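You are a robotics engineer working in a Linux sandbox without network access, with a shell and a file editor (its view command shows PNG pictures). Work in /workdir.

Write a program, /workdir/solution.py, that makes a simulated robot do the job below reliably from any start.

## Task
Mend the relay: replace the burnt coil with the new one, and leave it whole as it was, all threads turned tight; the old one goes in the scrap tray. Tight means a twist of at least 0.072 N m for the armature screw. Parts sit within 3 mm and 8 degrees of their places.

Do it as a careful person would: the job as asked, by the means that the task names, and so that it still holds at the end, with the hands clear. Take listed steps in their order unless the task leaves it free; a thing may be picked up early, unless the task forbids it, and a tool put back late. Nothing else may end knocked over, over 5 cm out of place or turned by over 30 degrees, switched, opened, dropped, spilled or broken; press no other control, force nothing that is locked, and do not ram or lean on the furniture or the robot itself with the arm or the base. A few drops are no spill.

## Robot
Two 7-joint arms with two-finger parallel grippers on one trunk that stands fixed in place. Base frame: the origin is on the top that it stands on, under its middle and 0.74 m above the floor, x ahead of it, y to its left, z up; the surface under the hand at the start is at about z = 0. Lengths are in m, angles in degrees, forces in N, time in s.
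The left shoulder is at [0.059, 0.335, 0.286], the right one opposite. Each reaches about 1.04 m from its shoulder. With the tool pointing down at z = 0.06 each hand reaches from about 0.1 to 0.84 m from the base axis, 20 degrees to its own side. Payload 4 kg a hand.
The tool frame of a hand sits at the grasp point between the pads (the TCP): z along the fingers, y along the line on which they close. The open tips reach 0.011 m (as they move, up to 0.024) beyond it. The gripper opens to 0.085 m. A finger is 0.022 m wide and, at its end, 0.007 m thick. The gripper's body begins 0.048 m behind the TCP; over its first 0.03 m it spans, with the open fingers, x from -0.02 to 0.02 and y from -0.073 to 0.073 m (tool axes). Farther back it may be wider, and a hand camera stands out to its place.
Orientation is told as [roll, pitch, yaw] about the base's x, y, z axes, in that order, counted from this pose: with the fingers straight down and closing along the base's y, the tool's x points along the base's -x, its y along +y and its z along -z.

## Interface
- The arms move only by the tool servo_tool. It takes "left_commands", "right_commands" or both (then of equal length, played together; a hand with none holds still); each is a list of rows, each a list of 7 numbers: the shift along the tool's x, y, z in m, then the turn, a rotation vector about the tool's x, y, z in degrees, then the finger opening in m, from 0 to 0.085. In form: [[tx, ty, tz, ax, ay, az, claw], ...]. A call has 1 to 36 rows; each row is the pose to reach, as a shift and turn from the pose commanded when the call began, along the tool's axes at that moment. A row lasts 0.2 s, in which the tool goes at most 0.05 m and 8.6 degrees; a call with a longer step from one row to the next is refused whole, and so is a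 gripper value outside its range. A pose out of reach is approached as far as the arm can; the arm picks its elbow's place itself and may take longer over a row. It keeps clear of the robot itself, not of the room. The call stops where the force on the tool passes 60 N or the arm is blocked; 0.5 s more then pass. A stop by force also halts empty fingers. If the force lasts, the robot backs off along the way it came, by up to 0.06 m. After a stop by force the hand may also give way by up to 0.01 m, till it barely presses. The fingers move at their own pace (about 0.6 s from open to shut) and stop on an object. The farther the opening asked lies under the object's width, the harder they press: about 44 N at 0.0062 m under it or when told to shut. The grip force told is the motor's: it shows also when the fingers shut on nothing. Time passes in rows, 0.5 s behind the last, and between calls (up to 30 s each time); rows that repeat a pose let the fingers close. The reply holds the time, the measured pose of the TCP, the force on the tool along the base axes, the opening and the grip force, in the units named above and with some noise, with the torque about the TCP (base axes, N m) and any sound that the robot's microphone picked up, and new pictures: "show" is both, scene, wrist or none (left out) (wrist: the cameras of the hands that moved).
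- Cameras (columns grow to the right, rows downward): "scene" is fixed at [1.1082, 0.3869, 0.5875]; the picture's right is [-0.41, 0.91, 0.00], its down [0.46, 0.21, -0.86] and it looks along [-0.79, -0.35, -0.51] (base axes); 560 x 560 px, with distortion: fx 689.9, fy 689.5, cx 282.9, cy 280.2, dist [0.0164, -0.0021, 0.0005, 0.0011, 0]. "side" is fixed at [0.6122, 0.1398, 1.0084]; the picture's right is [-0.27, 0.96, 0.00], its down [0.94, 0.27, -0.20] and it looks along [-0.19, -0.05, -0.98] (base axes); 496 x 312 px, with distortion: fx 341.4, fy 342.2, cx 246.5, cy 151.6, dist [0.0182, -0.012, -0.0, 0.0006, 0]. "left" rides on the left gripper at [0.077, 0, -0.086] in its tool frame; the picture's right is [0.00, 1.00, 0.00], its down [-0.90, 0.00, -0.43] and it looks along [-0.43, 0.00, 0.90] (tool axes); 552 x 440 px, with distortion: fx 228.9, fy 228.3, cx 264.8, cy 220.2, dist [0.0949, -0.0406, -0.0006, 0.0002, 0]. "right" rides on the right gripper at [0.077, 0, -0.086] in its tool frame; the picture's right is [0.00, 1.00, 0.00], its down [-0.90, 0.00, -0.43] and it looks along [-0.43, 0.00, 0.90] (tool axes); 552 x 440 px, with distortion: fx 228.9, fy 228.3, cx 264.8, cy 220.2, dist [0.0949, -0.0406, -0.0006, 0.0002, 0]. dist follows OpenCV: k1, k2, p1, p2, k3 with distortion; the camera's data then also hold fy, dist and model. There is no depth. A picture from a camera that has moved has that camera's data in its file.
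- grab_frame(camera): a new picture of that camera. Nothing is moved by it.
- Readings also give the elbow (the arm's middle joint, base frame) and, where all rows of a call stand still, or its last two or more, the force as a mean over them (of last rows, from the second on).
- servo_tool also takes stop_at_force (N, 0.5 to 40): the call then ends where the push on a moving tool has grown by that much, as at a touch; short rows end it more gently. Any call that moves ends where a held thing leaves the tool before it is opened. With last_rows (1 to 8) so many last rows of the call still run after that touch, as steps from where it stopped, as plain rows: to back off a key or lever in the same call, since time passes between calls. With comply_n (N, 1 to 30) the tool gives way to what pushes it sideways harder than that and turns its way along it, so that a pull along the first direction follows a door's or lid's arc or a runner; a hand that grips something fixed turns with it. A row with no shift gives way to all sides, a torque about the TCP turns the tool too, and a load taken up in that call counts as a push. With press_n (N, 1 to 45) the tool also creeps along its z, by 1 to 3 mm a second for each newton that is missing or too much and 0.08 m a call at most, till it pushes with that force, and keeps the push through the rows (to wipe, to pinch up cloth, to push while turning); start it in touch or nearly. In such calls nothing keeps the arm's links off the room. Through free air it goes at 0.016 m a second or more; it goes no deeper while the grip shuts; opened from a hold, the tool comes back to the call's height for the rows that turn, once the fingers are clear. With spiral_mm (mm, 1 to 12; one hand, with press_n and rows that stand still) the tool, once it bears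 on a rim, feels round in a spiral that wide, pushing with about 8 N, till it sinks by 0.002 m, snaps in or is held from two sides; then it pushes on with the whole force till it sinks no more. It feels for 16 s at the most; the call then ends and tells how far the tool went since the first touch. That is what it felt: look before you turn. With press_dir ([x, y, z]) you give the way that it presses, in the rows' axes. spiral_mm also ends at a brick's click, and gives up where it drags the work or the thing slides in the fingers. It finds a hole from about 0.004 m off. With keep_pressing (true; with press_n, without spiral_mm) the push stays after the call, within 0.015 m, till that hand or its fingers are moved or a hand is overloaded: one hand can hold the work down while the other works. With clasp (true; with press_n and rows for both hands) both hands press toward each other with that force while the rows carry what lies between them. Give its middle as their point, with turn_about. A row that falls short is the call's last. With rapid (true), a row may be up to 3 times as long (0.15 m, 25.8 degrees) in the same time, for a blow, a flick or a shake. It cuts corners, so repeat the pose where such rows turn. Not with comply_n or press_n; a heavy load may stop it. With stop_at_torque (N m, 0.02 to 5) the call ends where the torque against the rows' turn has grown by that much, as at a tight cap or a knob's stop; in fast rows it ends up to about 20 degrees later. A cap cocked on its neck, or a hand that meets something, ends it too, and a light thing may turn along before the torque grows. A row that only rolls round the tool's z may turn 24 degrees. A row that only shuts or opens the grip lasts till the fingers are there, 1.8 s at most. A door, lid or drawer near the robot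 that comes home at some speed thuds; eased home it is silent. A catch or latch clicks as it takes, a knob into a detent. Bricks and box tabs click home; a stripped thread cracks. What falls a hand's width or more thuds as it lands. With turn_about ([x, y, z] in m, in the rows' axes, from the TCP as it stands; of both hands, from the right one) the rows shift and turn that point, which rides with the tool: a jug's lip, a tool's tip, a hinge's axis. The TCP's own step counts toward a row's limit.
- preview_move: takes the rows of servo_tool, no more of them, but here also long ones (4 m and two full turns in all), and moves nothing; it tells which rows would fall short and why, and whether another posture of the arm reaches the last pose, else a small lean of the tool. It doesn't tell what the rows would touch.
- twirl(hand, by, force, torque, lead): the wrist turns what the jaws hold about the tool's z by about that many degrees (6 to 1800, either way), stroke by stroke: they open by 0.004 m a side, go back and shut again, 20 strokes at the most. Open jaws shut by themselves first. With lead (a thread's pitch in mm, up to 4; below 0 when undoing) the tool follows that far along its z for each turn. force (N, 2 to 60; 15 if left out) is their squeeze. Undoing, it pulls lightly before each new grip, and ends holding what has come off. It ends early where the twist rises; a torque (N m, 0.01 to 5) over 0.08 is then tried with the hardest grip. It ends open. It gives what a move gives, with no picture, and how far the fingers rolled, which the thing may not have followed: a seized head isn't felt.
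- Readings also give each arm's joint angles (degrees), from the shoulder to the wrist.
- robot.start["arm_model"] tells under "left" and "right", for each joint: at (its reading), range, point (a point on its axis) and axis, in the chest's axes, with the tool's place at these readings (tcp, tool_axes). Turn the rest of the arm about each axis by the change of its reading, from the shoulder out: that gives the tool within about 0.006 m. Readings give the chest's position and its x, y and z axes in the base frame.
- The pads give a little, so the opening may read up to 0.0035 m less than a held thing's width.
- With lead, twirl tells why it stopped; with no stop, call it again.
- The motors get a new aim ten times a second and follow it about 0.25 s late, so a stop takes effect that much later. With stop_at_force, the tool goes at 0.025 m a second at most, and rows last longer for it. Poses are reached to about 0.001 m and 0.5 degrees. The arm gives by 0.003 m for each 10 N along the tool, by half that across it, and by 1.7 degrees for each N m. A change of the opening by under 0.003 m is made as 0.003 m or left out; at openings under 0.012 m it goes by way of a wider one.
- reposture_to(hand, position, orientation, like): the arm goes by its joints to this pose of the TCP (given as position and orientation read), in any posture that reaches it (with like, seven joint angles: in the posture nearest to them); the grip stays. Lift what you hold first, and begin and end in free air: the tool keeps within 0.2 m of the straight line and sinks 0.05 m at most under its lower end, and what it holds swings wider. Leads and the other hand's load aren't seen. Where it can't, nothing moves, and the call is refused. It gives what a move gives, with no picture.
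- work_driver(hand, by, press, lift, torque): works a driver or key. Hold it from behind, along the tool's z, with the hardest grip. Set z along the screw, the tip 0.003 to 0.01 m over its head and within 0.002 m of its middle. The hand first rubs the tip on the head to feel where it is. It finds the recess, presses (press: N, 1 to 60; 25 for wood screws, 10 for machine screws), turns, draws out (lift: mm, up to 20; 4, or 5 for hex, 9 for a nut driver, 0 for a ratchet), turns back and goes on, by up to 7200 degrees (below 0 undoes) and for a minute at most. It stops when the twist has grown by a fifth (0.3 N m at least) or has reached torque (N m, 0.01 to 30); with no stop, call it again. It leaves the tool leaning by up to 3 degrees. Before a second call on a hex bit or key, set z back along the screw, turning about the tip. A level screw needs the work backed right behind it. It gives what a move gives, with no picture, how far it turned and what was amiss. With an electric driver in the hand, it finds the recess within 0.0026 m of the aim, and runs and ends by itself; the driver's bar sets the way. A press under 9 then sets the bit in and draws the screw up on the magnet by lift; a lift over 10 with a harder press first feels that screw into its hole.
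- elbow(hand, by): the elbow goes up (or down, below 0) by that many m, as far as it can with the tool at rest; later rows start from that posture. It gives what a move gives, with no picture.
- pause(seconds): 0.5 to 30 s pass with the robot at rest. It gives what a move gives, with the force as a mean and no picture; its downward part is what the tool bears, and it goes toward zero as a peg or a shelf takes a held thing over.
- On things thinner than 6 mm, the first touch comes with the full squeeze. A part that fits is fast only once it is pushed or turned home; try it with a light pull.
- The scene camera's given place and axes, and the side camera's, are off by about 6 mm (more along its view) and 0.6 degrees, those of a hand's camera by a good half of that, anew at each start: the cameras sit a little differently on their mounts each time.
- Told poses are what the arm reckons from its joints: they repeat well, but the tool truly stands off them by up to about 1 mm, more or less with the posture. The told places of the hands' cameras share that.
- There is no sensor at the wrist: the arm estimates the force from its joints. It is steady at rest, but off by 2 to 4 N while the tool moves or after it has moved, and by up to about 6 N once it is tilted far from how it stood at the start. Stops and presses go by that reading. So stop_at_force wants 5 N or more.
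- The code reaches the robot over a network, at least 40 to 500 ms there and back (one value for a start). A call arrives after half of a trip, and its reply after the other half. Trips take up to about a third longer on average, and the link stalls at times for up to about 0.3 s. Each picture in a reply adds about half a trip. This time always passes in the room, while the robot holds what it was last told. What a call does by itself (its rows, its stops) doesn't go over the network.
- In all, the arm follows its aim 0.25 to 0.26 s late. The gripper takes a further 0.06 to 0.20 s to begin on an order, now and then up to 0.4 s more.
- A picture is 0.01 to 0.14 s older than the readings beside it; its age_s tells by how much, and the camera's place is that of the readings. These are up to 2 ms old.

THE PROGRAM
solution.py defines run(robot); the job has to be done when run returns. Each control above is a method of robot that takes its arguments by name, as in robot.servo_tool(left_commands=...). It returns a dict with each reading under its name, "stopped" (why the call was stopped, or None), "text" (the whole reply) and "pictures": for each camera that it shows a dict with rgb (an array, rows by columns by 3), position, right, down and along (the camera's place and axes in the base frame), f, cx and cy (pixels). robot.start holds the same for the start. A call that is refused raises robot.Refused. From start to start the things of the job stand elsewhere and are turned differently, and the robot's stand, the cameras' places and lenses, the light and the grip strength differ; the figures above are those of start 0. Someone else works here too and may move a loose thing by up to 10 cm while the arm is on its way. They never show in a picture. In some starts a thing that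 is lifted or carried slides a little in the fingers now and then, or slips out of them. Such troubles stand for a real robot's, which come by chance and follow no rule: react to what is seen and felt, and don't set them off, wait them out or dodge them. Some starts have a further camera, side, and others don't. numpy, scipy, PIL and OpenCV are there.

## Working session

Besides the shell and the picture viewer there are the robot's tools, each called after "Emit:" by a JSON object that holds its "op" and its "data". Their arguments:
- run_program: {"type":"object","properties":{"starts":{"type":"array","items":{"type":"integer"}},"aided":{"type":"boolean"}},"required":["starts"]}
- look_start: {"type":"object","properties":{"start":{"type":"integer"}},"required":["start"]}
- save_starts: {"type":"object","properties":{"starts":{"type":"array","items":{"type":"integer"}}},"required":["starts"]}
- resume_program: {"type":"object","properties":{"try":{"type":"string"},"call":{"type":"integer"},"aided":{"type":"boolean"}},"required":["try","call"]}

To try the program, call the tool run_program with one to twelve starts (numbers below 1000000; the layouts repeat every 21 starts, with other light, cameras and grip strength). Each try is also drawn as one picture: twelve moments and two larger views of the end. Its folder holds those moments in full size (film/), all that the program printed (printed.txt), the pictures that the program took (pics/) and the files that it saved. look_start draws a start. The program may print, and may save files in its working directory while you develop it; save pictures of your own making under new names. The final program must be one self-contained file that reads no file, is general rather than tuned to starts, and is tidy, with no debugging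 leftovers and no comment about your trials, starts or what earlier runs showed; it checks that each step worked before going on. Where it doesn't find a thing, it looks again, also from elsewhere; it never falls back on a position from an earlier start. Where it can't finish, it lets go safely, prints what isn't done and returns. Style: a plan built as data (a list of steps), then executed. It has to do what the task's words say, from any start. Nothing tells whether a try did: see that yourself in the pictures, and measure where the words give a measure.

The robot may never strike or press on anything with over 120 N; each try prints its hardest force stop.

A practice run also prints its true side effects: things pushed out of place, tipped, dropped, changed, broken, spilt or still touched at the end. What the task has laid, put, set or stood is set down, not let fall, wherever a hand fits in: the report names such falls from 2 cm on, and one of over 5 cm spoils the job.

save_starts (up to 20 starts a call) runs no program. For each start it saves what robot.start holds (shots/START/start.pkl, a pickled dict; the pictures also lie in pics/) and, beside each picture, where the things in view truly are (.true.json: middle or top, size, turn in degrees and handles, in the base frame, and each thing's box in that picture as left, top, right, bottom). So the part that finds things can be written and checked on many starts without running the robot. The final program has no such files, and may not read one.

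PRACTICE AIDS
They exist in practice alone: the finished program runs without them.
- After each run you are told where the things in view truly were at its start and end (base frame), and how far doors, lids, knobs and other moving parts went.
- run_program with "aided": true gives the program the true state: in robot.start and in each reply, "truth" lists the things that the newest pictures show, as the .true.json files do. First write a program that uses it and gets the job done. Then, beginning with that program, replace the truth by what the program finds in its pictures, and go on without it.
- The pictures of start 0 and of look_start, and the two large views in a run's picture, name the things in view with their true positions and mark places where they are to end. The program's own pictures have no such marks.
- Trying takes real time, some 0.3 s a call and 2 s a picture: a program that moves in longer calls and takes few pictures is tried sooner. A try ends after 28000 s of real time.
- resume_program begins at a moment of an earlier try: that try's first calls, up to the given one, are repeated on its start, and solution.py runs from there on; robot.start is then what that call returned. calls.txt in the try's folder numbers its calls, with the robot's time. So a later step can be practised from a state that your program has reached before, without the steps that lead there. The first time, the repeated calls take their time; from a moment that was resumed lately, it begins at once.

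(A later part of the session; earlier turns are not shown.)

```bash
cd /workdir && cat dev/m_find.py
```

```text
# ---------------------------------------------------------------- finding things

def best_of(fits):
    return max(fits, key=lambda fit: fit[0], default=(0, None))


def about(part, pose, change, axes=np.eye(3)):
    """The pose after a change that is given in these axes, about the part's middle."""
    pivot = frame(apply(pose, part.middle), axes)
    return pivot @ change @ inv(pivot) @ pose


def lean_of(pose):
    """The rotation vector that brings the pose's most upright axis to plumb."""
    axis = pose[:3, abs(pose[2, :3]).argmax()]
    return np.degrees(np.cross(axis * np.sign(axis[2]), (0, 0, 1)))


def pixel_size(view, point):
    return max(apply(inv(view.pose), point)[2], 0.05) / view.focal[0]


def ranked(part, view, poses, span, others=(), axes=np.eye(3)[:2]):
    """Each pose, shifted by up to span to where it looks most like the part, with that likeness; best first."""
    found = []
    for pose in poses:
        shifts = grid(span, 2.5 * pixel_size(view, apply(pose, part.middle)), axes)
        scores = view.likeness(part, pose, shifts, others)
        found.append((scores.max(), frame(shifts[scores.argmax()]) @ pose))
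    return sorted(found, key=lambda item: -item[0])


def refine(part, view, pose, freedom, others=(), axes=np.eye(3)):
    """The pose fitted to the edges, free by so much along and about the axes, and its likeness."""
    def place(x):
        return about(part, pose, nudge(x), axes)

    pose = place(fit_edges([(view, part.solids, place, [(part.unseen, pose), *others])], freedom, faint=max(part.faint, 0.3)))
    return view.likeness(part, pose, others=others)[0], pose


def turn_step(part, view, point):
    return min(15.0, math.degrees(5 * pixel_size(view, point) / norm(part.high - part.low) * 2))


def guesses(part, rest, view, top, near, radius):
    """Poses in this rest, turned every way, that put the part's mark on a patch of its colour (if it has one)."""
    mark = apply(rest, part.mark if part.colour else part.middle)
    if part.colour:
        found = [(view.on_level([pixel], top + mark[2])[0], area) for pixel, area in view.blobs(part.colour)]
        points = [p for p, area in found if 0.3 < math.sqrt(area) * pixel_size(view, p) / part.patch < 1.7]
    else:
        points = vec(*near[:2], top + mark[2]) + grid(min(radius, 0.36), 0.06)
        points = points[view.sees(points)]
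        points = points[view.tints['green'][view.cells(points, grid(0.03, 0.03))].mean(0) > 0.4]
    period = part.period if abs(rest[2, 2]) > 0.99 or part.clear else 360
    return [flat(*point, yaw) @ frame(-mark) @ rest for point in points if norm(point[:2] - near[:2]) < radius
            for yaw in np.arange(0, period, turn_step(part, view, point))]


def calibrate(hand, relay, views):
    """Find how the hand's camera sits on its mount from views of the relay; gives the relay's pose too."""
    pose, rows = relay.pose.copy(), []
    seen = np.concatenate([ranked(relay, view, [pose], 0.024)[0][1][:2, 3] for view in views])
    for R in (view.pose[:3, :3] for view in views):
        rows.append(np.c_[np.eye(2), np.outer(R[:2, 2], R[2, :2] / R[2, 2]) - R[:2, :2]])
    pose[0, 3], pose[1, 3], right, lower = np.linalg.lstsq(np.vstack(rows), seen, rcond=None)[0]
    hand.mount = hand.mount @ shift(right, lower)

    def through(view, x):
        return view.pose @ inv(nudge(x[6:])) @ inv(view.pose)

    for reaches, pads in (((7, 6, 5, 4, 3), []), ((4, 3, 2, 2), []), ((3, 3, 2, 1.5, 1.5), views[::2])):
        sightings = [(v, relay.solids, lambda x, v=v: through(v, x) @ pose @ nudge(x), [(relay.unseen, pose)])
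                     for v in views]
        sightings += [(v, PADS, lambda x, v=v: through(v, x) @ v.tool, None) for v in pads]
        x = fit_edges(sightings, [0.005, 0.005, 0.0015, 0, 0, 2] + [0.004] * 3 + [0.5] * 3, reaches)
        pose, hand.mount = pose @ nudge(x), hand.mount @ nudge(x[6:])
    return min(view.likeness(relay, pose)[0] for view in views), pose


def in_fingers(part, view, held):
    """The part's pose in the tool's frame, changed only if it has clearly slid or pivoted between the pads."""
    axes = view.tool[:3, :3]
    step = turn_step(part, view, view.tool[:3, 3])
    poses = [view.tool @ turn(y=a) @ held for a in np.arange(-round(35 / step), round(35 / step) + 1) * step]
    starts = [view.tool @ held] + [pose for _, pose in ranked(part, view, poses, 0.014, axes=axes.T[::2])[:3]]
    fits = [refine(part, view, pose, (0.003, 0.0005, 0.003, 0.5, 4, 0.5), axes=axes) for pose in starts]
    score, pose = best_of(fits)
    if score > max(view.likeness(part, starts[0])[0] + 0.13, part.sure):
        return inv(view.tool) @ pose
    return held


def pinched(part, held, round_side):
    """The part's pose in the tool's frame once the pads have centred and squared it."""
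    normal = held[1, :3] * ((1, 1, 0) if round_side else abs(held[1, :3]) == abs(held[1, :3]).max())
    R = rot(*np.degrees(np.cross(held[:3, :3] @ normal / norm(normal), (0, 1, 0)))) @ held[:3, :3]
    return frame(apply(held, part.middle) * (1, 0, 1) - R @ part.middle, R)


def driver_in_hand(tip):
    """The pose in the tool's frame of a driver that is held from behind and has its tip here."""
    return frame(tip, rot(*np.degrees([-tip[1], tip[0], 0]) / tip[2]) @ rot(0, 0, -90))


def locate_tip(sightings, tip):
    """How surely and where a driver's tip shows, from pairs of a view and the pose of the hand that holds it."""
    shaft, end = (BLADE[:2] + [Round(2.8, (back, -15.4), rims=(False, True))] for back in (-55, -20))
    shifts, found = grid(0.02, 0.001, np.eye(3)), []
    shifts = shifts[(abs(shifts) < (0.0055, 0.0025, 1)).all(1)]
    for start in tip * (1, 0, 1) + grid(0.04, 0.01, np.eye(3)[:1]):
        scores = np.mean([view.likeness(Part('shaft', shaft), tool @ driver_in_hand(start), shifts @ tool[:3, :3].T)
                          for view, tool in sightings], 0)
        scores -= 0.06 * np.tanh(np.linalg.norm(start + shifts - tip, axis=1) / 0.006)
        found.append((scores.max(), start + shifts[scores.argmax()]))
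    score, tip = best_of(found)
    x = fit_edges([(view, end, lambda x, tool=tool: frame(x[3:]) @ tool @ driver_in_hand(tip + x[:3]), None)
                   for view, tool in sightings], [0.002] * 3 + [0.0007] * 3, (3, 2, 1.5, 1.5))
    return score, tip + x[:3]


def tab_contrast(view, side):
    """How clearly a row of three tabs shows under the edge of a coil's foot that faces along the side's x."""
    across, height = np.meshgrid(np.linspace(-0.0095, 0.0095, 39), np.linspace(0.001, 0.005, 9))
    points = np.stack([np.full_like(across, 0.015), across, height], -1)
    profile = sample(view.soft, view.project(apply(side, points))).mean(0)
    u = across[0] / 0.0124
    terms = np.c_[np.cos(2 * np.pi * u), np.ones_like(u), u, u * u]
    return norm(np.linalg.lstsq(terms, profile, rcond=None)[0][0])


def section(view, point, span, axes=np.eye(3)[:2]):
    """The picture as it falls on a plane through a point (a level one, unless axes are given), in steps of 0.1 mm."""
    offsets = grid(span, 0.0001, axes)
    side = round(math.sqrt(len(offsets)))
    return sample(view.soft.mean(2), view.project(point + offsets).reshape(side, side, 2))[..., 0]


def best_match(view, near, span, model, mask, axes=np.eye(3)[:2]):
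    """How well a model of a section shows within span of a point, and where."""
    picture = section(view, near, span + 0.0001 * (len(model) // 2), axes)
    scores = cv2.matchTemplate(picture, np.float32(model), cv2.TM_CCOEFF_NORMED, mask=np.float32(mask))
    scores = np.nan_to_num(scores, nan=0, posinf=0)
    return scores.max(), near + grid(span, 0.0001, axes)[scores.argmax()]


def head_from_above(view, near, model):
    """How well the screw's head, of which a section is given, shows on the level of a point near it, and where."""
    disc = np.linalg.norm(grid(0.0045, 0.0001), axis=1).reshape(model.shape) < 0.0045
    return best_match(view, near, 0.006, model, disc)


def upright_axes(view, point):
    """The axes of the upright plane through a point that faces the camera."""
    across = np.cross((0, 0, 1), point - view.pose[:3, 3])
    return np.array([across / norm(across), (0, 0, 1)])


def head_from_side(view, near):
    """How well the dark flank of an upright screw's head shows near a point, and where the head's top is."""
    way = view.pose[:3, 3] - near
    slope = way[2] / norm(way[:2])
    u, v = np.meshgrid(*[np.linspace(-8, 8, 161)] * 2)
    drop = -v - slope * np.sqrt(np.maximum(3.8 ** 2 - u * u, 0))
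    flank = np.float32((abs(u) < 3.8) & (drop > 0.7) & (drop < 4))
    blurred = cv2.GaussianBlur(flank, None, 8)
    mask = (blurred > 0.01) & (np.hypot(u, v / slope) > 2.8) & ((abs(u) > 2.6) | (drop < 3.5))
    return best_match(view, near, 0.005, -blurred, mask, upright_axes(view, near))
```

```bash
cd /workdir && cat dev/m_bench.py
```

```text
# ---------------------------------------------------------------- finding, taking and putting

LEVEL = (0.004, 0.004, 0, 0, 0, 5)
FREE = (0.004, 0.004, 0.004, 5, 5, 5)
LEANS = [turn(14 * math.cos(a), 14 * math.sin(a)) for a in np.arange(8) * np.pi / 4]
AHEAD = vec(0.48, 0.1, 0)
STATIONS = [down((0.6, 0.17, 0.28), 10, -15), down((0.32, 0.17, 0.32)), down((0.36, 0.17, 0.33), 180)]
RIGHT_REST = down((0.42, -0.29, 0.42), 180)
DRIVER_GRIP = down((-0.019, 0, 0.026), 180)
HANDLE_WIDTH = 0.0295

# The TCP's height over an upright part's foot, the opening to come with and the width to expect.
GRIPS = {'cover': (0.05, WIDE, 0.055), 'armature': (0.0255, 0.045, 0.022),
         'burnt coil': (0.04, 0.055, 0.034), 'new coil': (0.026, 0.06, 0.036)}


class Bench:
    """What is known of the things on the table, and how the hands handle them."""

    def __init__(self, robot):
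        self.link = Link(robot)
        self.left, self.right = Hand(self.link, 'left'), Hand(self.link, 'right')
        self.parts = make_parts()
        self.relay, self.cover, self.armature, self.burnt, self.coil, self.driver, self.tray = self.parts.values()
        self.overviews, self.failed_grips = [], []

    @property
    def top(self):
        return 0 if self.relay.pose is None else self.relay.pose[2, 3]

    def seat(self, part):
        return self.relay.pose @ SEATS[part.name]

    def seated(self, part):
        """Whether the part's pose is that of its place in the relay."""
        if part.name not in SEATS:
            return False
        miss = inv(self.seat(part)) @ part.pose
        return norm(miss[:3, 3]) < 0.004 and miss[2, 2] > 0.99 and abs(wrap(heading(miss), part.period)) < 8

    def besides(self, part):
        return [p for p in self.parts.values() if p is not part and p.state != 'lost']

    def in_front(self, part, pose):
        """The shapes that may hide the part, leaving out the one that it is in."""
        def contains(other):
            point = apply(inv(other.pose) @ pose, part.middle)
            return (point > other.low).all() and (point < other.high).all()

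        return [([*p.solids, *p.unseen], p.pose) for p in self.besides(part) if not contains(p)]

    def relief(self, part, margin):
        return Relief(self.besides(part), self.top, margin)

    # ------------------------------------------------------------ seeing

    def may_lean(self, part):
        return part.state in ('loose', 'lost') and part not in (self.relay, self.cover, self.tray)

    def fit(self, part, view, pose):
        """The likeness and pose of the part's edges in a view; it leans no other way unless it clearly does."""
        others = self.in_front(part, pose)
        level = refine(part, view, pose, LEVEL, others)
        if not self.may_lean(part):
            return level
        tilted = refine(part, view, level[1], FREE, others)
        return tilted if tilted[0] > level[0] + 0.03 else level

    def match(self, part, view, pose):
        """The likeness and pose of the part in a view, close to this pose. A loose one may be raised or propped up."""
        others, centre = self.in_front(part, pose), apply(pose, part.middle)
        kinds, starts = [[pose]], [pose]
        if self.may_lean(part) and part is not self.driver:
            plumb, ray = about(part, pose, turn(*lean_of(pose))), centre - view.pose[:3, 3]

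            def raised(level, height):
                foot = apply(level, part.points)[:, 2].min() - self.top
                return frame(ray * (height - foot) / ray[2]) @ level

            kinds += [[raised(plumb, 0)], [raised(plumb, 0.008)]]
            kinds += [[about(part, raised(plumb, 0.004), lean) for lean in LEANS[i::2]] for i in (0, 1)]
            if part in (self.coil, self.burnt):
                kinds += [[raised(plumb @ END_FOR_END, height)] for height in (0, 0.008)]
        step = turn_step(part, view, centre)
        for kind in kinds:
            turned = [about(part, start, turn(z=step * i)) for start in kind for i in range(-2, 3)]
            starts.append(ranked(part, view, turned, 0.012, others)[0][1])
        fits = [self.fit(part, view, start) for start in starts]
        return max(fits, key=lambda fit: fit[0] - 0.005 * min(norm(lean_of(fit[1])), 14))

    def search(self, part, view, near, radius, wrong=()):
        """The likeness and pose of what looks most like the part in a view, away from places known to be wrong."""
        relief, core, found = self.relief(part, 0.004), (part.points + part.middle) / 2, []

        def has_room(pose):
            in_relay = part.colour and part.name in SEATS and norm((pose - self.seat(part))[:3, 3]) < 0.022
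            return in_relay or relief.sunk(apply(pose, core)) < 0.01

        for rest in part.rests:
            poses, tried, fits = guesses(part, rest, view, self.top, near, radius), [*wrong] * 3, []
            if part is not self.relay and part is not self.tray:
                poses = [pose for pose in poses if pose[0, 3] < 0.38 or pose[1, 3] > self.relay.pose[1, 3] - 0.19]
            if rest is STILL and part.colour and part.name in SEATS:
                poses.append(self.seat(part))
            for _, pose in ranked(part, view, poses, 0.03 if part.clear else 0.015):
                centre = apply(pose, part.middle)
                if has_room(pose) and sum(norm(centre - other) < 0.03 for other in tried) < 3:
                    tried.append(centre)
                    fits.append(self.fit(part, view, pose))
                if len(fits) == 6:
                    break
            score, pose = best_of(fits)
            if score > 0.5 * part.sure:
                score, pose = self.match(part, view, pose)
            found.append((score * (1 if rest is part.rests[0] or part.clear else 0.85), pose))
        return best_of(found)

    def accept(self, part, score, pose):
        if score > part.sure:
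            part.pose = pose
            part.state = 'fitted' if self.seated(part) else 'loose'
        return score > part.sure

    def vantages(self, point, distance, rolls):
        """Poses from which the left camera sees a point, the hand keeping to the open part of the table."""
        target = vec(max(point[0], 0.3), max(point[1], AHEAD[1]), point[2])
        poses = [self.left.aimed(target, distance, self.left.leaning(target, roll=roll)) for roll in rolls]
        return [pose for pose in poses if self.left.reaches(pose)]

    def find(self, part):
        """Look for a lost part, first around where it was, then all over the table; two views have to agree."""
        if part.state != 'lost':
            return
        left, wrong, plan = self.left, [], []
        self.make_room(left)
        left.opening = WIDE
        near = AHEAD if part.pose is None else vec(*part.centre[:2], self.top)
        if part.pose is not None:
            plan = [(pose, near, 0.25) for pose in self.vantages(near, 0.33, (0, -70, 70))]
        if part is not self.cover or norm(near - self.relay.pose[:3, 3]) > 0.05:
            aside = [shift(0.04, 0.07) @ station @ turn(z=-40) for station in STATIONS]
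            plan += [(pose, near if part is self.cover else AHEAD, 0.6) for pose in STATIONS[::-1] + aside]
        for station, around, radius in plan:
            left.go(station)
            score, pose = self.search(part, left.look(), around, radius, wrong)
            if score > 0.85 * part.sure:
                for vantage in self.vantages(apply(pose, part.middle), 0.24, (35, -35)):
                    left.go(vantage)
                    if self.accept(part, *self.match(part, left.look(), pose)):
                        return
                wrong.append(apply(pose, part.middle))
        if part is not self.cover or norm(near - self.relay.pose[:3, 3]) > 0.05:
            raise Stuck(f'the {part.name} is nowhere to be seen')
        part.pose, part.state = self.seat(part), 'fitted'

    def follow(self, part, view):
        """Bring the part's pose up to date from a view; gives how far it is from where it was thought to be."""
        before = part.centre
        score, pose = self.match(part, view, part.pose)
        if score < part.sure:
            state, part.state = part.state, 'loose'
            wider, elsewhere = self.search(part, view, before, 0.16)
            if wider > max(part.sure, score + 0.1):
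                pose = elsewhere
            elif score > 0.7 * part.sure:
                part.state = state
            else:
                part.lose()
                raise Retry(f'the {part.name} is not where it was')
        part.pose = pose
        return norm(part.centre - before)

    def measure(self, hand):
        """Look at the relay from all round, to learn its pose as this arm reckons it and how the camera sits."""
        self.make_room(hand)
        hand.opening = WIDE
        target, views = apply(self.relay.pose, (0, 0, 0.04)), []
        for roll, lean, distance in ((150, 10, 0.27), (60, 5, 0.2), (-30, 15, 0.2), (-120, 5, 0.2), (-120, 20, 0.28)):
            goal = hand.aimed(target, distance, hand.leaning(target, lean, roll))
            if not views:
                hand.go(goal)
            views.append(hand.look(goal))
        mount = hand.mount
        score, pose = calibrate(hand, self.relay, views)
        if score < self.relay.sure:
            hand.mount = mount
            raise Retry(f'the {hand.side} camera does not show the relay clearly')
        if hand is self.left:
            self.relay.pose = pose
            for part in self.parts.values():
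                if part.state == 'fitted':
                    part.pose = self.seat(part)
        else:
            hand.offset = hand.offset + (pose - self.relay.pose)[:3, 3]
        return views

    # ------------------------------------------------------------ handling

    def make_room(self, hand):
        """Take the other hand out of this one's way."""
        if hand is self.left:
            other, goal = self.right, RIGHT_REST
        else:
            other, goal = self.left, down((0.48, self.relay.pose[1, 3] + 0.33, 0.3), 180)
        if norm((other.pose - goal)[:3, 3]) > 0.02:
            other.rise(0.2)
            if other is self.right:
                if other.pose[0, 3] > 0.3:
                    other.rise(0.34)
                else:
                    other.travel(down((0.34, -0.12, 0.38), 180))
            other.travel(goal)

    def best(self, hand, goals, width, part):
        """Which of these tool poses, given in order of preference, the arm takes with the least trouble."""
        relief, points = self.relief(part, 0.006), hand_points(width)

        def trouble(i):
            tries = sum(norm((goals[i] - grip)[:3, 3]) < 0.012 and norm(rotvec(inv(grip) @ goals[i])) < 15
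                        for grip in self.failed_grips)
            sunk = max(math.ceil(relief.sunk(apply(goals[i], points)) / 0.004), 0)
            return not hand.reaches(goals[i]), sunk + 3 * tries, hand.cramped(goals[i])

        return min(range(len(goals)), key=trouble)

    def grips(self, hand, part):
        """Ways to take the part as it lies: tool poses, the opening to come with and the width to expect."""
        pose = part.pose
        if part is self.driver:
            grip = pose @ inv(part.rests[0]) @ DRIVER_GRIP
            return [grip @ shift(-back) @ turn(z=roll) @ turn(y=lean) for lean in (0, 25, -25)
                    for back in (0, 0.03, 0.055) for roll in (0, 180)], 0.05, HANDLE_WIDTH
        height, opening, width = GRIPS[part.name]
        if pose[2, 2] < 0.8:
            ups = [pose[:3, 2]] if pose[2, 2] > -0.6 else [pose[:3, 1], -pose[:3, 1]]
            point = part.centre if part is self.armature else apply(pose, (0, 0, 0.032))
            goals = [down(point, math.degrees(math.atan2(-up[1], -up[0])), -30) for up in ups]
            floor = max(self.top, apply(pose, part.points)[:, 2].min()) + 0.002
            width = 0.07 if part is self.armature else 0.034
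            lowest = apply(goals[0], hand_points(width))[:, 2].min()
            return [goal @ shift(z=min(lowest - floor, 0) / 0.87) for goal in goals], min(width + 0.026, WIDE), width
        if part.state == 'loose' and part in (self.coil, self.burnt):
            point = apply(pose, (0, 0, 0.033))
            return [frame(point, rot(0, 0, swing) @ hand.leaning(point)) @ shift(z=-0.006)
                    for swing in (0, 25, -25, 55, -55, 90, -90, 180)], 0.06, 0.034
        yaws = (0, 180) if part is self.armature or pose[0, 0] < 0 else (180, 0)
        return [pose @ down((0, 0, height), yaw) for yaw in yaws], opening, width

    def pick(self, hand, part):
        """Close the hand on the part, following it with the camera on the way in."""
        self.find(part)
        self.make_room(hand)
        goals, opening, width = self.grips(hand, part)
        state, fixed = part.state, part.state == 'fitted' and part is not self.armature
        proper = state == 'fitted' or state == 'parked' and part is self.driver
        choice = 0 if proper else self.best(hand, goals, opening, part)

        def goal():
            return self.grips(hand, part)[0][choice]

        def look(*goals, **options):
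            before = goal()
            moved = self.follow(part, hand.look(*goals, **options))
            if moved > 0.02 or part.state != state or norm(rotvec(inv(before) @ goal())) > 50:
                raise Retry(f'the {part.name} has been moved')

        hand.opening = WIDE
        hand.go(goal() @ shift(z=-0.14))
        if not fixed:
            look()
        hand.opening = opening
        self.failed_grips.append(goal())
        if not fixed:
            look(goal() @ shift(z=-0.05), **({} if proper else {'stop_at_force': 15}))
        hand.move(goal() @ shift(z=-0.05), rest=1)
        if not hand.advance(goal() @ shift(z=-0.001)):
            if not fixed:
                part.lose()
            raise Retry(f'the fingers met something on their way to the {part.name}')
        hand.settle(goal())
        if not fixed:
            look()
            if norm((goal() - hand.pose)[:3, 3]) > 0.006:
                raise Retry(f'the {part.name} has shifted')
        if part is self.armature:
            hand.close_in(goal(), width)
        if not hand.close(width):
            part.lose()
            raise Retry(f'the grip on the {part.name} is not right')
        self.failed_grips = []
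        round_side = part is self.driver or state == 'loose' and part in (self.coil, self.burnt)
        hand.take(part, pinched(part, inv(hand.pose) @ part.pose, round_side))

    def review_hold(self, hand):
        if hand.part is not self.cover:
            hand.held = in_fingers(hand.part, hand.look(), hand.held)

    def carry(self, hand, *goals):
        """Take what the hand holds to above the last goal, as low as the other things allow."""
        relief = self.relief(hand.part, 0.016)
        points = np.vstack([apply(hand.held, hand.part.points), hand_points(hand.width)])
        poses = [hand.pose] + hand.path(goals, 0.02, 7)
        heights = []
        for pose in poses:
            body = apply(pose, points)
            heights.append(pose[2, 3] + max(relief.sunk(body) + 0.016, self.top + 0.026 - body[:, 2].min()))
        heights[0], heights[-1] = max(heights[0], poses[0][2, 3]), max(heights[-1], poses[-1][2, 3] + 0.02)
        hill = np.minimum(np.maximum.accumulate(heights), np.maximum.accumulate(heights[::-1])[::-1])
        hand.move(*(at_height(pose, hill[max(i - 1, 0):i + 2].max()) for i, pose in enumerate(poses)), rest=1)

    def hover(self, hand, place):
        """Carry the held part over a place; gives the hand's pose that puts it there."""
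        self.carry(hand, place @ inv(hand.held))
        held = hand.held
        self.review_hold(hand)
        if hand.held is not held:
            self.carry(hand, place @ inv(hand.held))
        return place @ inv(hand.held)

    def bring(self, hand, place):
        """Carry the held part over a place and lower it till it touches; gives how much too high it stands."""
        return hand.lower(self.hover(hand, place))

    def release(self, hand, state, pose):
        """Let go, back off and give a view of the part."""
        part = hand.part
        hand.let_go()
        part.state, part.pose = state, pose
        hand.back_off(0.05)
        hand.opening = WIDE
        return hand.look(hand.pose @ shift(z=-0.04))

    def spot(self, hand, origin, tried):
        """A pose for the held part, laid as at origin, on bare table beside the relay and away from those tried."""
        part, (x, y) = hand.part, self.relay.pose[:2, 3]
        wish = {self.coil: (0.48, y + 0.19), self.cover: (0.62, y + 0.2), self.armature: (x + 0.02, y + 0.1),
                self.burnt: (x - 0.06, y + 0.11), self.driver: (0.36, y + 0.13)}[part]
        wish = vec(*wish, self.top)
        reliefs = [(self.relief(part, margin), weight) for margin, weight in ((0.007, 3), (0.02, 0.3), (0.035, 0.1))]
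        reach = norm((part.high - part.low)[:2] if part is self.cover else part.high - part.low) / 2 + 0.005
        disc = np.array([p for p in grid(reach, 0.006) if norm(p) < reach])
        gripper = np.vstack([hand_points(min(hand.width + 0.026, WIDE)), hand_points(WIDE) - (0, 0, 0.09)])

        def cost(spot):
            points = spot + disc
            seen = [view.clutter(points) for view in self.overviews if view.sees(points).all()]
            crowded = sum(weight for relief, weight in reliefs if relief.sunk(points) > 0.003)
            return (norm(spot - wish) + 3 * min(seen, default=0.05) + crowded
                    + sum(norm(spot - apply(place, part.middle)) < 0.06 for place in tried))

        options = []
        for spot in wish + grid(0.24, 0.02):
            if 0.085 < spot[1] - y < 0.225 and 0.35 < spot[0] < 0.72:
                crowded = cost(spot)
                for yaw in (0, 90, 180, 270):
                    place = flat(*spot, yaw + 45 * (part is self.coil)) @ origin
                    goal = place @ inv(hand.held)
                    blocked = reliefs[0][0].sunk(apply(goal, gripper)) > 0.002 or hand.cramped(goal)
                    options.append((crowded + 2 * blocked + norm(rotvec(goal @ inv(hand.pose))) / 1000, place))
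        for _, place in sorted(options, key=lambda option: option[0]):
            if all(hand.reaches(place @ inv(hand.held) @ shift(z=-back)) for back in (0, 0.1)):
                return place
        raise Stuck(f'there is no place to put the {part.name}')

    def set_down(self, hand):
        """Put the held part on a bare spot, as nearly upright as the grip allows."""
        part, tried, high = hand.part, [], 0
        self.review_hold(hand)
        for rest in (part.rests[0], turn(x=90), turn(x=-90), turn(y=90), turn(y=-90), turn(x=180)):
            tool = rest @ inv(hand.held)
            if tool[2, 2] < -0.35 and tool[2, 0] > -0.7:
                break
        lowest = min(apply(rest, part.points)[:, 2].min(), apply(tool, hand_points(hand.width))[:, 2].min() + 0.001)
        origin = frame(-vec(*apply(rest, part.middle)[:2], lowest)) @ rest
        for _ in range(3):
            tried.append(self.spot(hand, origin, tried))
            before, high = high, self.bring(hand, tried[-1])
            if high < 0.004 or abs(high - before) < 0.002:
                break
        place = shift(z=self.top - apply(tried[-1], part.points)[:, 2].min()) @ tried[-1]
        self.follow(part, self.release(hand, 'parked' if rest is STILL else 'loose', place))
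```

```bash
cd /workdir && cat dev/m_job.py
```

```text
# ---------------------------------------------------------------- the job

SCREW_X = -0.025
# The top of the undone screw's head in the armature's frame: standing on its post, and hanging free.
STANDING_HEAD, HANGING_HEAD = vec(-0.033, 0, 0.0115), vec(-0.033, 0, 0.0065)
# How far the head rises at least till the screw is out of its thread.
THREAD = 0.0035
TIP = vec(0, 0, 0.168)
AIMS = 0.001 * np.array([(0, 0), (1, 0), (-1, 0), (0, 1), (0, -1), (0, 0), (2, 0), (-2, 0), (0, 2), (0, -2)])


class Job(Bench):
    """The steps of the repair. Each one can be begun again after a setback."""

    def __init__(self, robot):
        super().__init__(robot)
        self.driver_place = self.tab_trust = self.head_picture = self.tight_head = None
        self.driver_out = self.snapped = False
        self.head = 0.089

    def survey(self):
        left = self.left
        self.make_room(left)
        self.overviews = []
        for station in STATIONS:
            left.go(station)
            self.overviews.append(left.look())
        self.spot_out(self.relay, self.overviews)
        views = self.overviews + self.measure(left)[::4]
        for part in (self.cover, self.armature, self.burnt):
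            part.pose, part.state = self.seat(part), 'fitted'
        for part in (self.tray, self.driver, self.coil):
            self.spot_out(part, views)

    def spot_out(self, part, views):
        part.lose()
        if not self.accept(part, *best_of(self.search(part, view, AHEAD, 0.6) for view in views)):
            self.find(part)

    def measure_relay(self):
        self.measure(self.left)
        self.measure(self.right)

    # ------------------------------------------------------------ the parts

    def lift(self, part):
        """Take a part in the left hand and draw it off what it stands on."""
        left = self.left
        self.find(part)
        screwed_on = part is self.armature and part.state == 'fitted'
        self.pick(left, part)
        if screwed_on or part is self.armature and self.head_picture is None:
            under = self.seat(part) if screwed_on else part.pose
            self.head_picture = section(left.view, apply(under, STANDING_HEAD), 0.0045)
        if not screwed_on:
            left.slide(0.012, 0.002)
            return
        gripped = left.pose
        stopped = left.slide(0.012, 0.001, stop_at_force=8)['stopped']
        if not stopped:
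            self.review_hold(left)
        if stopped or apply(inv(self.relay.pose) @ left.pose @ left.held, (-0.033, 0, 0))[2] < 0.08:
            left.advance(gripped)
            self.release(left, 'fitted', self.seat(part))
            raise Unscrew('the screw still holds the armature')

    def set_aside(self, name):
        part = self.parts[name]
        for _ in range(4):
            if part.state == 'parked':
                return
            self.lift(part)
            self.set_down(self.left)
        raise Retry(f'the {name} does not stand')

    def ready_coil(self):
        """Stand the new coil on the table, and turn its frame so that its tabs are on the y sides."""
        left, coil = self.left, self.coil
        if coil.state == 'parked' and self.tab_trust is not None:
            return
        self.tab_trust = None
        self.set_aside(coil.name)
        contrast, first = {}, 225 + wrap(heading(coil.pose) - 225, 90)
        for yaw in (first, first + 90):
            goals = [left.aimed(apply(coil.pose, (0, 0, 0.015)), 0.17, facing(0, -pitch, yaw + back))
                     for pitch in (40, 25) for back in (0, 180)]
            goal = goals[self.best(left, goals, WIDE, None)]
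            goal[2, 3] += max(self.relief(None, 0.01).sunk(apply(goal, hand_points(WIDE))) + 0.01, 0)
            left.go(goal)
            view = left.look()
            if self.follow(coil, view) > 0.01 or coil.state != 'parked':
                raise Retry('the new coil has been moved')
            side = 90 * round(heading(inv(coil.pose) @ goal) / 90)
            contrast[side % 180] = tab_contrast(view, coil.pose @ turn(z=side)) + 0.03
        left.back_off(0.04)
        self.tab_trust = min(abs(math.log(contrast[90] / contrast[0])), 2)
        if contrast[0] > contrast[90]:
            coil.pose = coil.pose @ turn(z=90)

    def in_tray(self, part):
        point = apply(inv(self.tray.pose), part.centre)
        return (abs(point) < (0.055, 0.04, 0.04)).all()

    def scrap_coil(self):
        left, burnt, tray = self.left, self.burnt, self.tray
        self.find(tray)
        self.find(burnt)
        if self.in_tray(burnt):
            return
        if burnt.state != 'fitted':
            self.set_aside(burnt.name)
        self.lift(burnt)

        def place():
            square = flat(*tray.pose[:3, 3], wrap(heading(tray.pose), 180)) @ shift(0.015, 0, 0.004)
            return self.facing_left_arm(square)

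        via = [down((self.relay.pose[0, 3] - 0.09, self.relay.pose[1, 3], 0.1), 180)]
        for _ in range(3):
            self.carry(left, *via, shift(z=0.04) @ place() @ inv(left.held))
            via = []
            if self.follow(tray, left.look()) < 0.008:
                break
        if abs(self.bring(left, place())) > 0.009:
            tray.lose()
            raise Retry('the burnt coil did not reach the floor of the tray')
        self.follow(burnt, self.release(left, 'parked', place()))
        if not self.in_tray(burnt):
            raise Retry('the burnt coil is not in the tray')

    def facing_left_arm(self, place):
        """The place of a held part that is the same both ways round, the way that has the camera on the far side."""
        return place if (place @ inv(self.left.held))[0, 0] > 0 else place @ turn(z=180)

    def too_high(self, place):
        return (self.left.pose @ self.left.held - place)[2, 3]

    def seen_too_high(self, place):
        """How far above its place the held part shows, whether or not it has slid in the fingers."""
        part, view = self.left.part, self.left.look()
        starts = ranked(part, view, [shift(z=rise) @ place for rise in (0, 0.003, 0.006)], 0.003)
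        _, pose = best_of(refine(part, view, start, (0.002, 0.002, 0.003, 0, 0, 0)) for _, start in starts)
        return (pose - place)[2, 3]

    def confirm_seated(self, part, place):
        self.follow(part, self.release(self.left, 'fitted', place))
        miss = inv(place) @ part.pose
        if part.state != 'fitted' or norm(miss[:2, 3]) > 0.0027 or abs(heading(miss)) > 6:
            part.state = 'loose'
            raise Retry(f'the {part.name} does not sit in its place')

    def fit_coil(self):
        left, coil = self.left, self.coil
        self.find(coil)
        if coil.state == 'fitted':
            return
        self.ready_coil()
        self.lift(coil)
        seat = self.facing_left_arm(self.seat(coil))
        if self.bring(left, seat) > 0.003:
            left.press(8, spiral_mm=4)
        left.press(12)
        if self.too_high(seat) > 0.0025 and self.seen_too_high(seat) > 0.004:
            self.tab_trust -= 1.5
            if self.tab_trust < 0:
                self.tab_trust, left.held = 1, left.held @ turn(z=90)
            raise Retry('the new coil does not go into its socket')
        self.confirm_seated(coil, seat)

    def head_off(self, hole):
        """How far sideways from the hole in its post the screw of the held armature shows, or None."""
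        view, near = self.left.look(), apply(self.armature.pose, HANGING_HEAD)
        near[2] = max(near[2], hole[2])
        score, head = head_from_above(view, near, self.head_picture)
        return (head - hole) * (1, 1, 0) if score > 0.5 and norm(head - near) < 0.0045 else None

    def lead_screw_in(self, goal, hole):
        """Bring the screw, which hangs loose in the held armature, into the hole in its post; tells whether it went."""
        left = self.left

        def aim_at(point):
            for _ in range(8):
                off = self.head_off(hole)
                if off is None:
                    off = (apply(self.armature.pose, HANGING_HEAD) - hole) * (1, 1, 0)
                error = vec(*point, goal[2, 3] + 0.009 - left.pose[2, 3]) - off
                if norm(error[:2]) < 0.0003 and abs(error[2]) < 0.001:
                    break
                left.hop(0.8 * error)

        def sinks_to(height):
            left.slide(goal[2, 3] + height - left.pose[2, 3], 0.0005)
            off = self.head_off(hole)
            return off is None or norm(off) < 0.0015

        left.move(shift(z=0.02) @ goal, shift(z=0.009) @ goal, step=0.003, rest=1)
        for aim in AIMS[:5]:
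            aim_at(0.8 * aim)
            if all(sinks_to(height) for height in (0.006, 0.0045)):
                left.settle(at_height(goal, left.pose[2, 3]))
                return True
            left.slide(goal[2, 3] + 0.009 - left.pose[2, 3], 0.001)
        return False

    def fit_armature(self):
        left, armature = self.left, self.armature
        self.find(armature)
        if armature.state == 'fitted':
            return
        self.set_aside(armature.name)
        self.lift(armature)
        if left.held[0, 0] > 0:
            raise Retry('the armature has to be taken from its other end')
        seat = self.seat(armature)
        goal, hole = self.hover(left, seat), apply(seat, STANDING_HEAD)
        lies = self.lead_screw_in(goal, hole) and left.touch_down(goal[2, 3]) < 0.003
        off = self.head_off(hole)
        if not lies or off is not None and norm(off) > 0.002:
            left.slide(0.012, 0.001)
            raise Retry('the armature does not lie on its posts with the screw standing in its hole')
        self.confirm_seated(armature, seat)

    def snap(self, forces):
        self.snapped = any('heard: snap' in self.left.press(force)['text'] for force in forces)

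    def fit_cover(self):
        left, cover = self.left, self.cover
        if self.snapped:
            return
        self.find(cover)
        if cover.state != 'fitted':
            self.set_aside(cover.name)
        self.lift(cover)
        seat = self.facing_left_arm(self.seat(cover))
        if self.bring(left, seat) > 0.004:
            left.press(8, spiral_mm=5)
        if self.too_high(seat) > 0.008:
            raise Retry('the cover does not go over the relay')
        self.snap((15, 23, 30))
        if not self.snapped and self.too_high(seat) > 0.004:
            raise Retry('the cover does not go onto the base')
        self.release(left, 'fitted', seat)
        if not self.snapped:
            self.push_cover_home()

    def push_cover_home(self):
        """Press on the cover's top with the shut fingers."""
        left = self.left
        touch = self.seat(self.cover) @ down((0, 0, self.cover.high[2] + 0.023), 180)
        left.opening = 0
        left.move(shift(z=0.03) @ touch, rest=4)
        left.advance(shift(z=-0.003) @ touch)
        self.snap((20, 35, 45))
        high = (left.pose - touch)[2, 3]
        left.slide(0.04, 0.01)
        if not self.snapped and high > 0.001:
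            raise Retry('the cover does not snap on')

    # ------------------------------------------------------------ the driver

    @property
    def wielding(self):
        """Whether the left hand holds the driver from behind."""
        return self.left.part is self.driver and self.left.held[2, 2] > 0.75

    @property
    def meeting(self):
        """The right hand's pose while the hands pass the driver."""
        return frame((0.35, self.relay.pose[1, 3] + 0.15, 0.15), rot(0, 0, 8) @ rot(45, 0, 0) @ facing(0, 0, 90))

    def hand_over(self, giver, taker, goal, held):
        taker.move(goal @ shift(z=-0.06), rest=1)
        arrived = taker.advance(goal)
        if arrived:
            taker.settle(goal)
        giver.check_hold()
        if not (arrived and taker.close(HANDLE_WIDTH)):
            raise Retry(f'the {taker.side} hand did not get hold of the driver')
        taker.take(self.driver, held)
        giver.let_go()

    def fetch_driver(self):
        """The right hand picks the driver up across its handle and passes it to the left one."""
        left, right, driver = self.left, self.right, self.driver
        self.find(driver)
        goals, opening, _ = self.grips(right, driver)
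        propped = norm(lean_of(driver.pose @ inv(driver.rests[0]))) > 6 or driver.centre[2] > self.top + 0.022
        if self.driver_out and (propped or self.best(right, goals, opening, driver) > 0):
            self.return_driver()
        lying = driver.pose @ inv(driver.rests[0])
        driver.pose, driver.state = flat(*lying[:2, 3], self.top, heading(lying)) @ driver.rests[0], 'parked'
        self.pick(right, driver)
        if self.driver_place is None:
            self.driver_place = right.pose @ right.held
        self.driver_out = True
        right.slide(0.01, 0.002)
        right.rise(0.15)
        right.travel(self.meeting)
        right.settle(self.meeting)
        self.review_hold(right)
        take = right.pose @ right.held @ inv(driver_in_hand(TIP))
        left.opening = 0.05
        left.travel(take @ shift(z=-0.1))
        self.hand_over(right, left, take, driver_in_hand(TIP))
        right.back_off(0.12)

    def over_screw(self, height, roll=150, aim=(0, 0)):
        """The left hand's pose that has the driver's tip at this height above the table."""
        return self.relay.pose @ down((SCREW_X + aim[0], aim[1], height), roll) @ frame(-self.left.held[:3, 3])

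    def watch_screw(self):
        """Bring the right hand to where its camera sees the screw and the driver's tip from the side."""
        right = self.right
        watch = self.relay.pose @ flat(SCREW_X, 0, 0.15, 202) @ shift(0.07) @ turn(y=30) @ down((0, 0, 0), 180)
        if norm((right.pose - watch)[:3, 3]) > 0.02:
            right.opening = WIDE
            right.rise(0.15)
            right.travel(watch @ shift(z=-0.11))
            right.move(watch)

    def screw_stands(self, view):
        """Whether the screw's head shows upright over its hole; if so its height is noted."""
        near = apply(self.relay.pose, (SCREW_X, 0, 0.086))
        score, head = head_from_side(view, near)
        stands = score > 0.7 and norm((head - near)[:2]) < 0.002
        if stands:
            self.head = head[2] - self.top
        return stands

    def gauge_tip(self, sense):
        """Hold the driver over the screw and measure with the right camera where its tip is in the left hand."""
        left = self.left
        self.watch_screw()
        if norm((left.pose - self.over_screw(0.13))[:2, 3]) > 0.05:
            left.move(shift(z=0.05) @ left.pose)
            left.travel(self.over_screw(0.135, 112))
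        left.rise(self.over_screw(0.125)[2, 3])
        for height, rolls in ((0.125, (112,)), (0.112, (150 - 85 * sense, 150, 150 + 85 * sense))):
            sightings = []
            for roll in rolls:
                left.move(self.over_screw(height, roll), rest=2)
                sightings.append((self.right.look(), left.pose))
            score, tip = locate_tip(sightings, left.held[:3, 3])
            if score > 0.24:
                left.held = driver_in_hand(tip)
        if score < 0.24 or norm(tip[:2]) > 0.01:
            self.return_driver()
            raise Retry('the driver does not sit straight in the fingers')

    def return_driver(self):
        """Lay the driver back where it was taken from, out of whichever hand, or from where it has fallen."""
        left, right, driver = self.left, self.right, self.driver
        if not self.driver_out:
            return
        if self.wielding:
            lying = inv(DRIVER_GRIP) @ driver.rests[0]
            offer = self.meeting @ lying @ inv(driver_in_hand(TIP))
            left.rise(self.over_screw(0.13)[2, 3])
            left.travel(shift(z=0.05) @ offer)
            slid = TIP - left.held[:3, 3]
            closer = min(slid[2], 0.008)
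            left.move(offer @ shift(0.28 * slid[0], 0.28 * slid[1], closer), rest=1)
            right.opening = WIDE
            right.back_off(0.11)
            right.travel(self.meeting @ shift(z=-0.12))
            self.hand_over(left, right, self.meeting, shift(x=closer - slid[2]) @ lying)
            left.move(left.pose @ shift(z=-0.1), step=0.03)
        elif right.part is None:
            self.find(driver)
            if not any(right.reaches(goal @ shift(z=-0.14)) for goal in self.grips(right, driver)[0]):
                self.lift(driver)
                self.set_down(left)
            self.pick(right, driver)
        self.make_room(right)
        if right.pose[2, 3] > 0.1:
            right.travel(at_height(self.driver_place @ inv(right.held), 0.15))
        self.bring(right, self.driver_place)
        self.follow(driver, self.release(right, 'parked', self.driver_place))
        if norm(driver.centre - apply(self.driver_place, driver.middle)) > 0.025:
            raise Retry('the driver does not lie in its place')
        self.driver_out = False

    def stroke(self, sense, force):
        """Press the tip into the screw and turn it half way round; tells whether it has come up tight."""
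        left, tip = self.left, self.left.held[:3, 3]
        wrist, hover = left.read('joint angles')[6], left.pose[2, 3]

        def twist(degrees, rows, torque):
            steps = [STILL] * 6 + [turn(z=sense * degrees * (i + 1) / rows) for i in range(rows)]
            stop = {'stop_at_torque': torque} if sense > 0 else {}
            return 'torque' in (left.send(steps, press_n=force, turn_about=tip.tolist(), **stop)['stopped'] or '')

        nearly_down = sense > 0 and self.head < self.tight_head + 0.0008
        tight = twist(90 if nearly_down else 179.9, 22, 0.3) and twist(24, 12, 0.25)
        left.slide(hover - left.pose[2, 3], 0.003)
        back = np.clip(left.arm.sense * (wrist - left.read('joint angles')[6]), -179.9, 179.9)
        left.send([turn(z=back * min(i + 1, 9) / 9) for i in range(10)])
        return tight

    def strokes(self, sense):
        """Work the screw under the right camera's eye. Gives, stroke by stroke, its head's rises and whether it is tight."""
        left, rises, stalls, tight, known = self.left, [], 0, False, None
        for _ in range(90):
            if known is None:
                self.gauge_tip(sense)
            goal = self.over_screw(self.head + 0.007, 150 + 90 * sense, AIMS[stalls % len(AIMS)])
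            left.move(goal, step=0.01, rest=1)
            left.settle(goal, left.held[:3, 3])
            view = self.right.look()
            expected, slack = (left.held[:3, 3], 0.0018) if known is None else (known, 0.0009)
            tip = locate_tip([(view, left.pose)], expected)[1]
            if (view.apart(*apply(left.pose, (tip, expected))) > (slack, 0.003)).any():
                known = None
                continue
            if known is None:
                known = tip
            if not self.screw_stands(view):
                raise Retry('the screw does not stand in its hole')
            if self.tight_head is None:
                self.tight_head = self.head
            rises.append(self.head - self.tight_head)
            yield rises, tight
            if len(rises) > 5 and sense * (rises[-6] - rises[-1]) < 0.0005:
                rises, stalls = rises[-1:], stalls + 1
                if sense > 0 and rises[-1] > 0.8 * THREAD and stalls > 2:
                    raise Unscrew('the screw does not find its thread')
            tight = self.stroke(sense, min(6 + 2 * stalls, 12))
        raise Retry('the screw does not follow the driver')

    def undo_screw(self):
        if not self.wielding:
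            self.find(self.armature)
            if self.armature.state != 'fitted':
                return
            self.fetch_driver()
        for rises, _ in self.strokes(-1):
            if len(rises) > 3 and rises[-1] > THREAD and rises[-1] - rises[-4] < 0.0004:
                return

    def tighten_screw(self):
        if not self.wielding:
            self.find(self.armature)
            if self.armature.state != 'fitted':
                self.return_driver()
                self.fit_armature()
            self.fetch_driver()
        was_tight = False
        for rises, tight in self.strokes(1):
            if tight and was_tight:
                if rises[-1] > 0.0012:
                    raise Unscrew('the screw binds before it is down')
                return
            was_tight = tight

    # ------------------------------------------------------------ setbacks and the end

    def recover(self):
        """Draw the empty hands back, and put down what the hands hold but for a driver that is at work."""
        for hand in (self.right, self.left):
            if hand.part is None and hand.pose[2, 3] < 0.22:
                if hand.opening == 0:
                    hand.let_go()
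                hand.back_off(0.12)
        if self.driver.state == 'lost' and self.armature.state == 'fitted' and self.head > 0.087:
            self.armature.lose()
        if self.right.part:
            self.return_driver()
        if self.left.part and not self.wielding:
            self.set_down(self.left)

    def clear_hands(self):
        self.make_room(self.left)
        self.make_room(self.right)

    def give_up(self):
        def lay_down(hand):
            if hand.part:
                hand.advance(at_height(hand.pose, self.top + 0.025))
                hand.let_go()
            hand.rise(SAFE_HEIGHT)

        for action in (self.recover, self.return_driver, lambda: lay_down(self.left), lambda: lay_down(self.right)):
            try:
                action()
            except (Retry, Stuck, self.link.robot.Refused):
                continue


PLAN = [
    ('look the table over', Job.survey),
    ('take the cover off', Job.set_aside, 'cover'),
    ('measure the open relay', Job.measure_relay),
    ('undo the armature screw', Job.undo_screw),
    ('put the screwdriver back', Job.return_driver),
    ('stand the new coil ready', Job.ready_coil),
    ('take the armature off', Job.set_aside, 'armature'),
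    ('put the burnt coil in the scrap tray', Job.scrap_coil),
    ('fit the new coil', Job.fit_coil),
    ('put the armature on', Job.fit_armature),
    ('tighten the armature screw', Job.tighten_screw),
    ('put the screwdriver back again', Job.return_driver),
    ('snap the cover on', Job.fit_cover),
    ('take the hands clear', Job.clear_hands),
]
MOST_SETBACKS = 20


def run(robot):
    job, setbacks = Job(robot), [0] * len(PLAN)
    index, troubled = 0, False
    while index < len(PLAN):
        text, action, *arguments = PLAN[index]
        try:
            if troubled:
                job.recover()
            action(job, *arguments)
            index, troubled = index + 1, False
        except (Retry, Stuck, robot.Refused) as trouble:
            print(f'{text}: {trouble}')
            setbacks[index] += 1
            if isinstance(trouble, Stuck) or setbacks[index] > MOST_SETBACKS:
                job.give_up()
                print('Not done:', '; '.join(step[0] for step in PLAN[index:]))
                return
            if isinstance(trouble, Unscrew):
                index = [step[1] for step in PLAN].index(Job.undo_screw)
            troubled = True
    print('The relay is mended.')
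```

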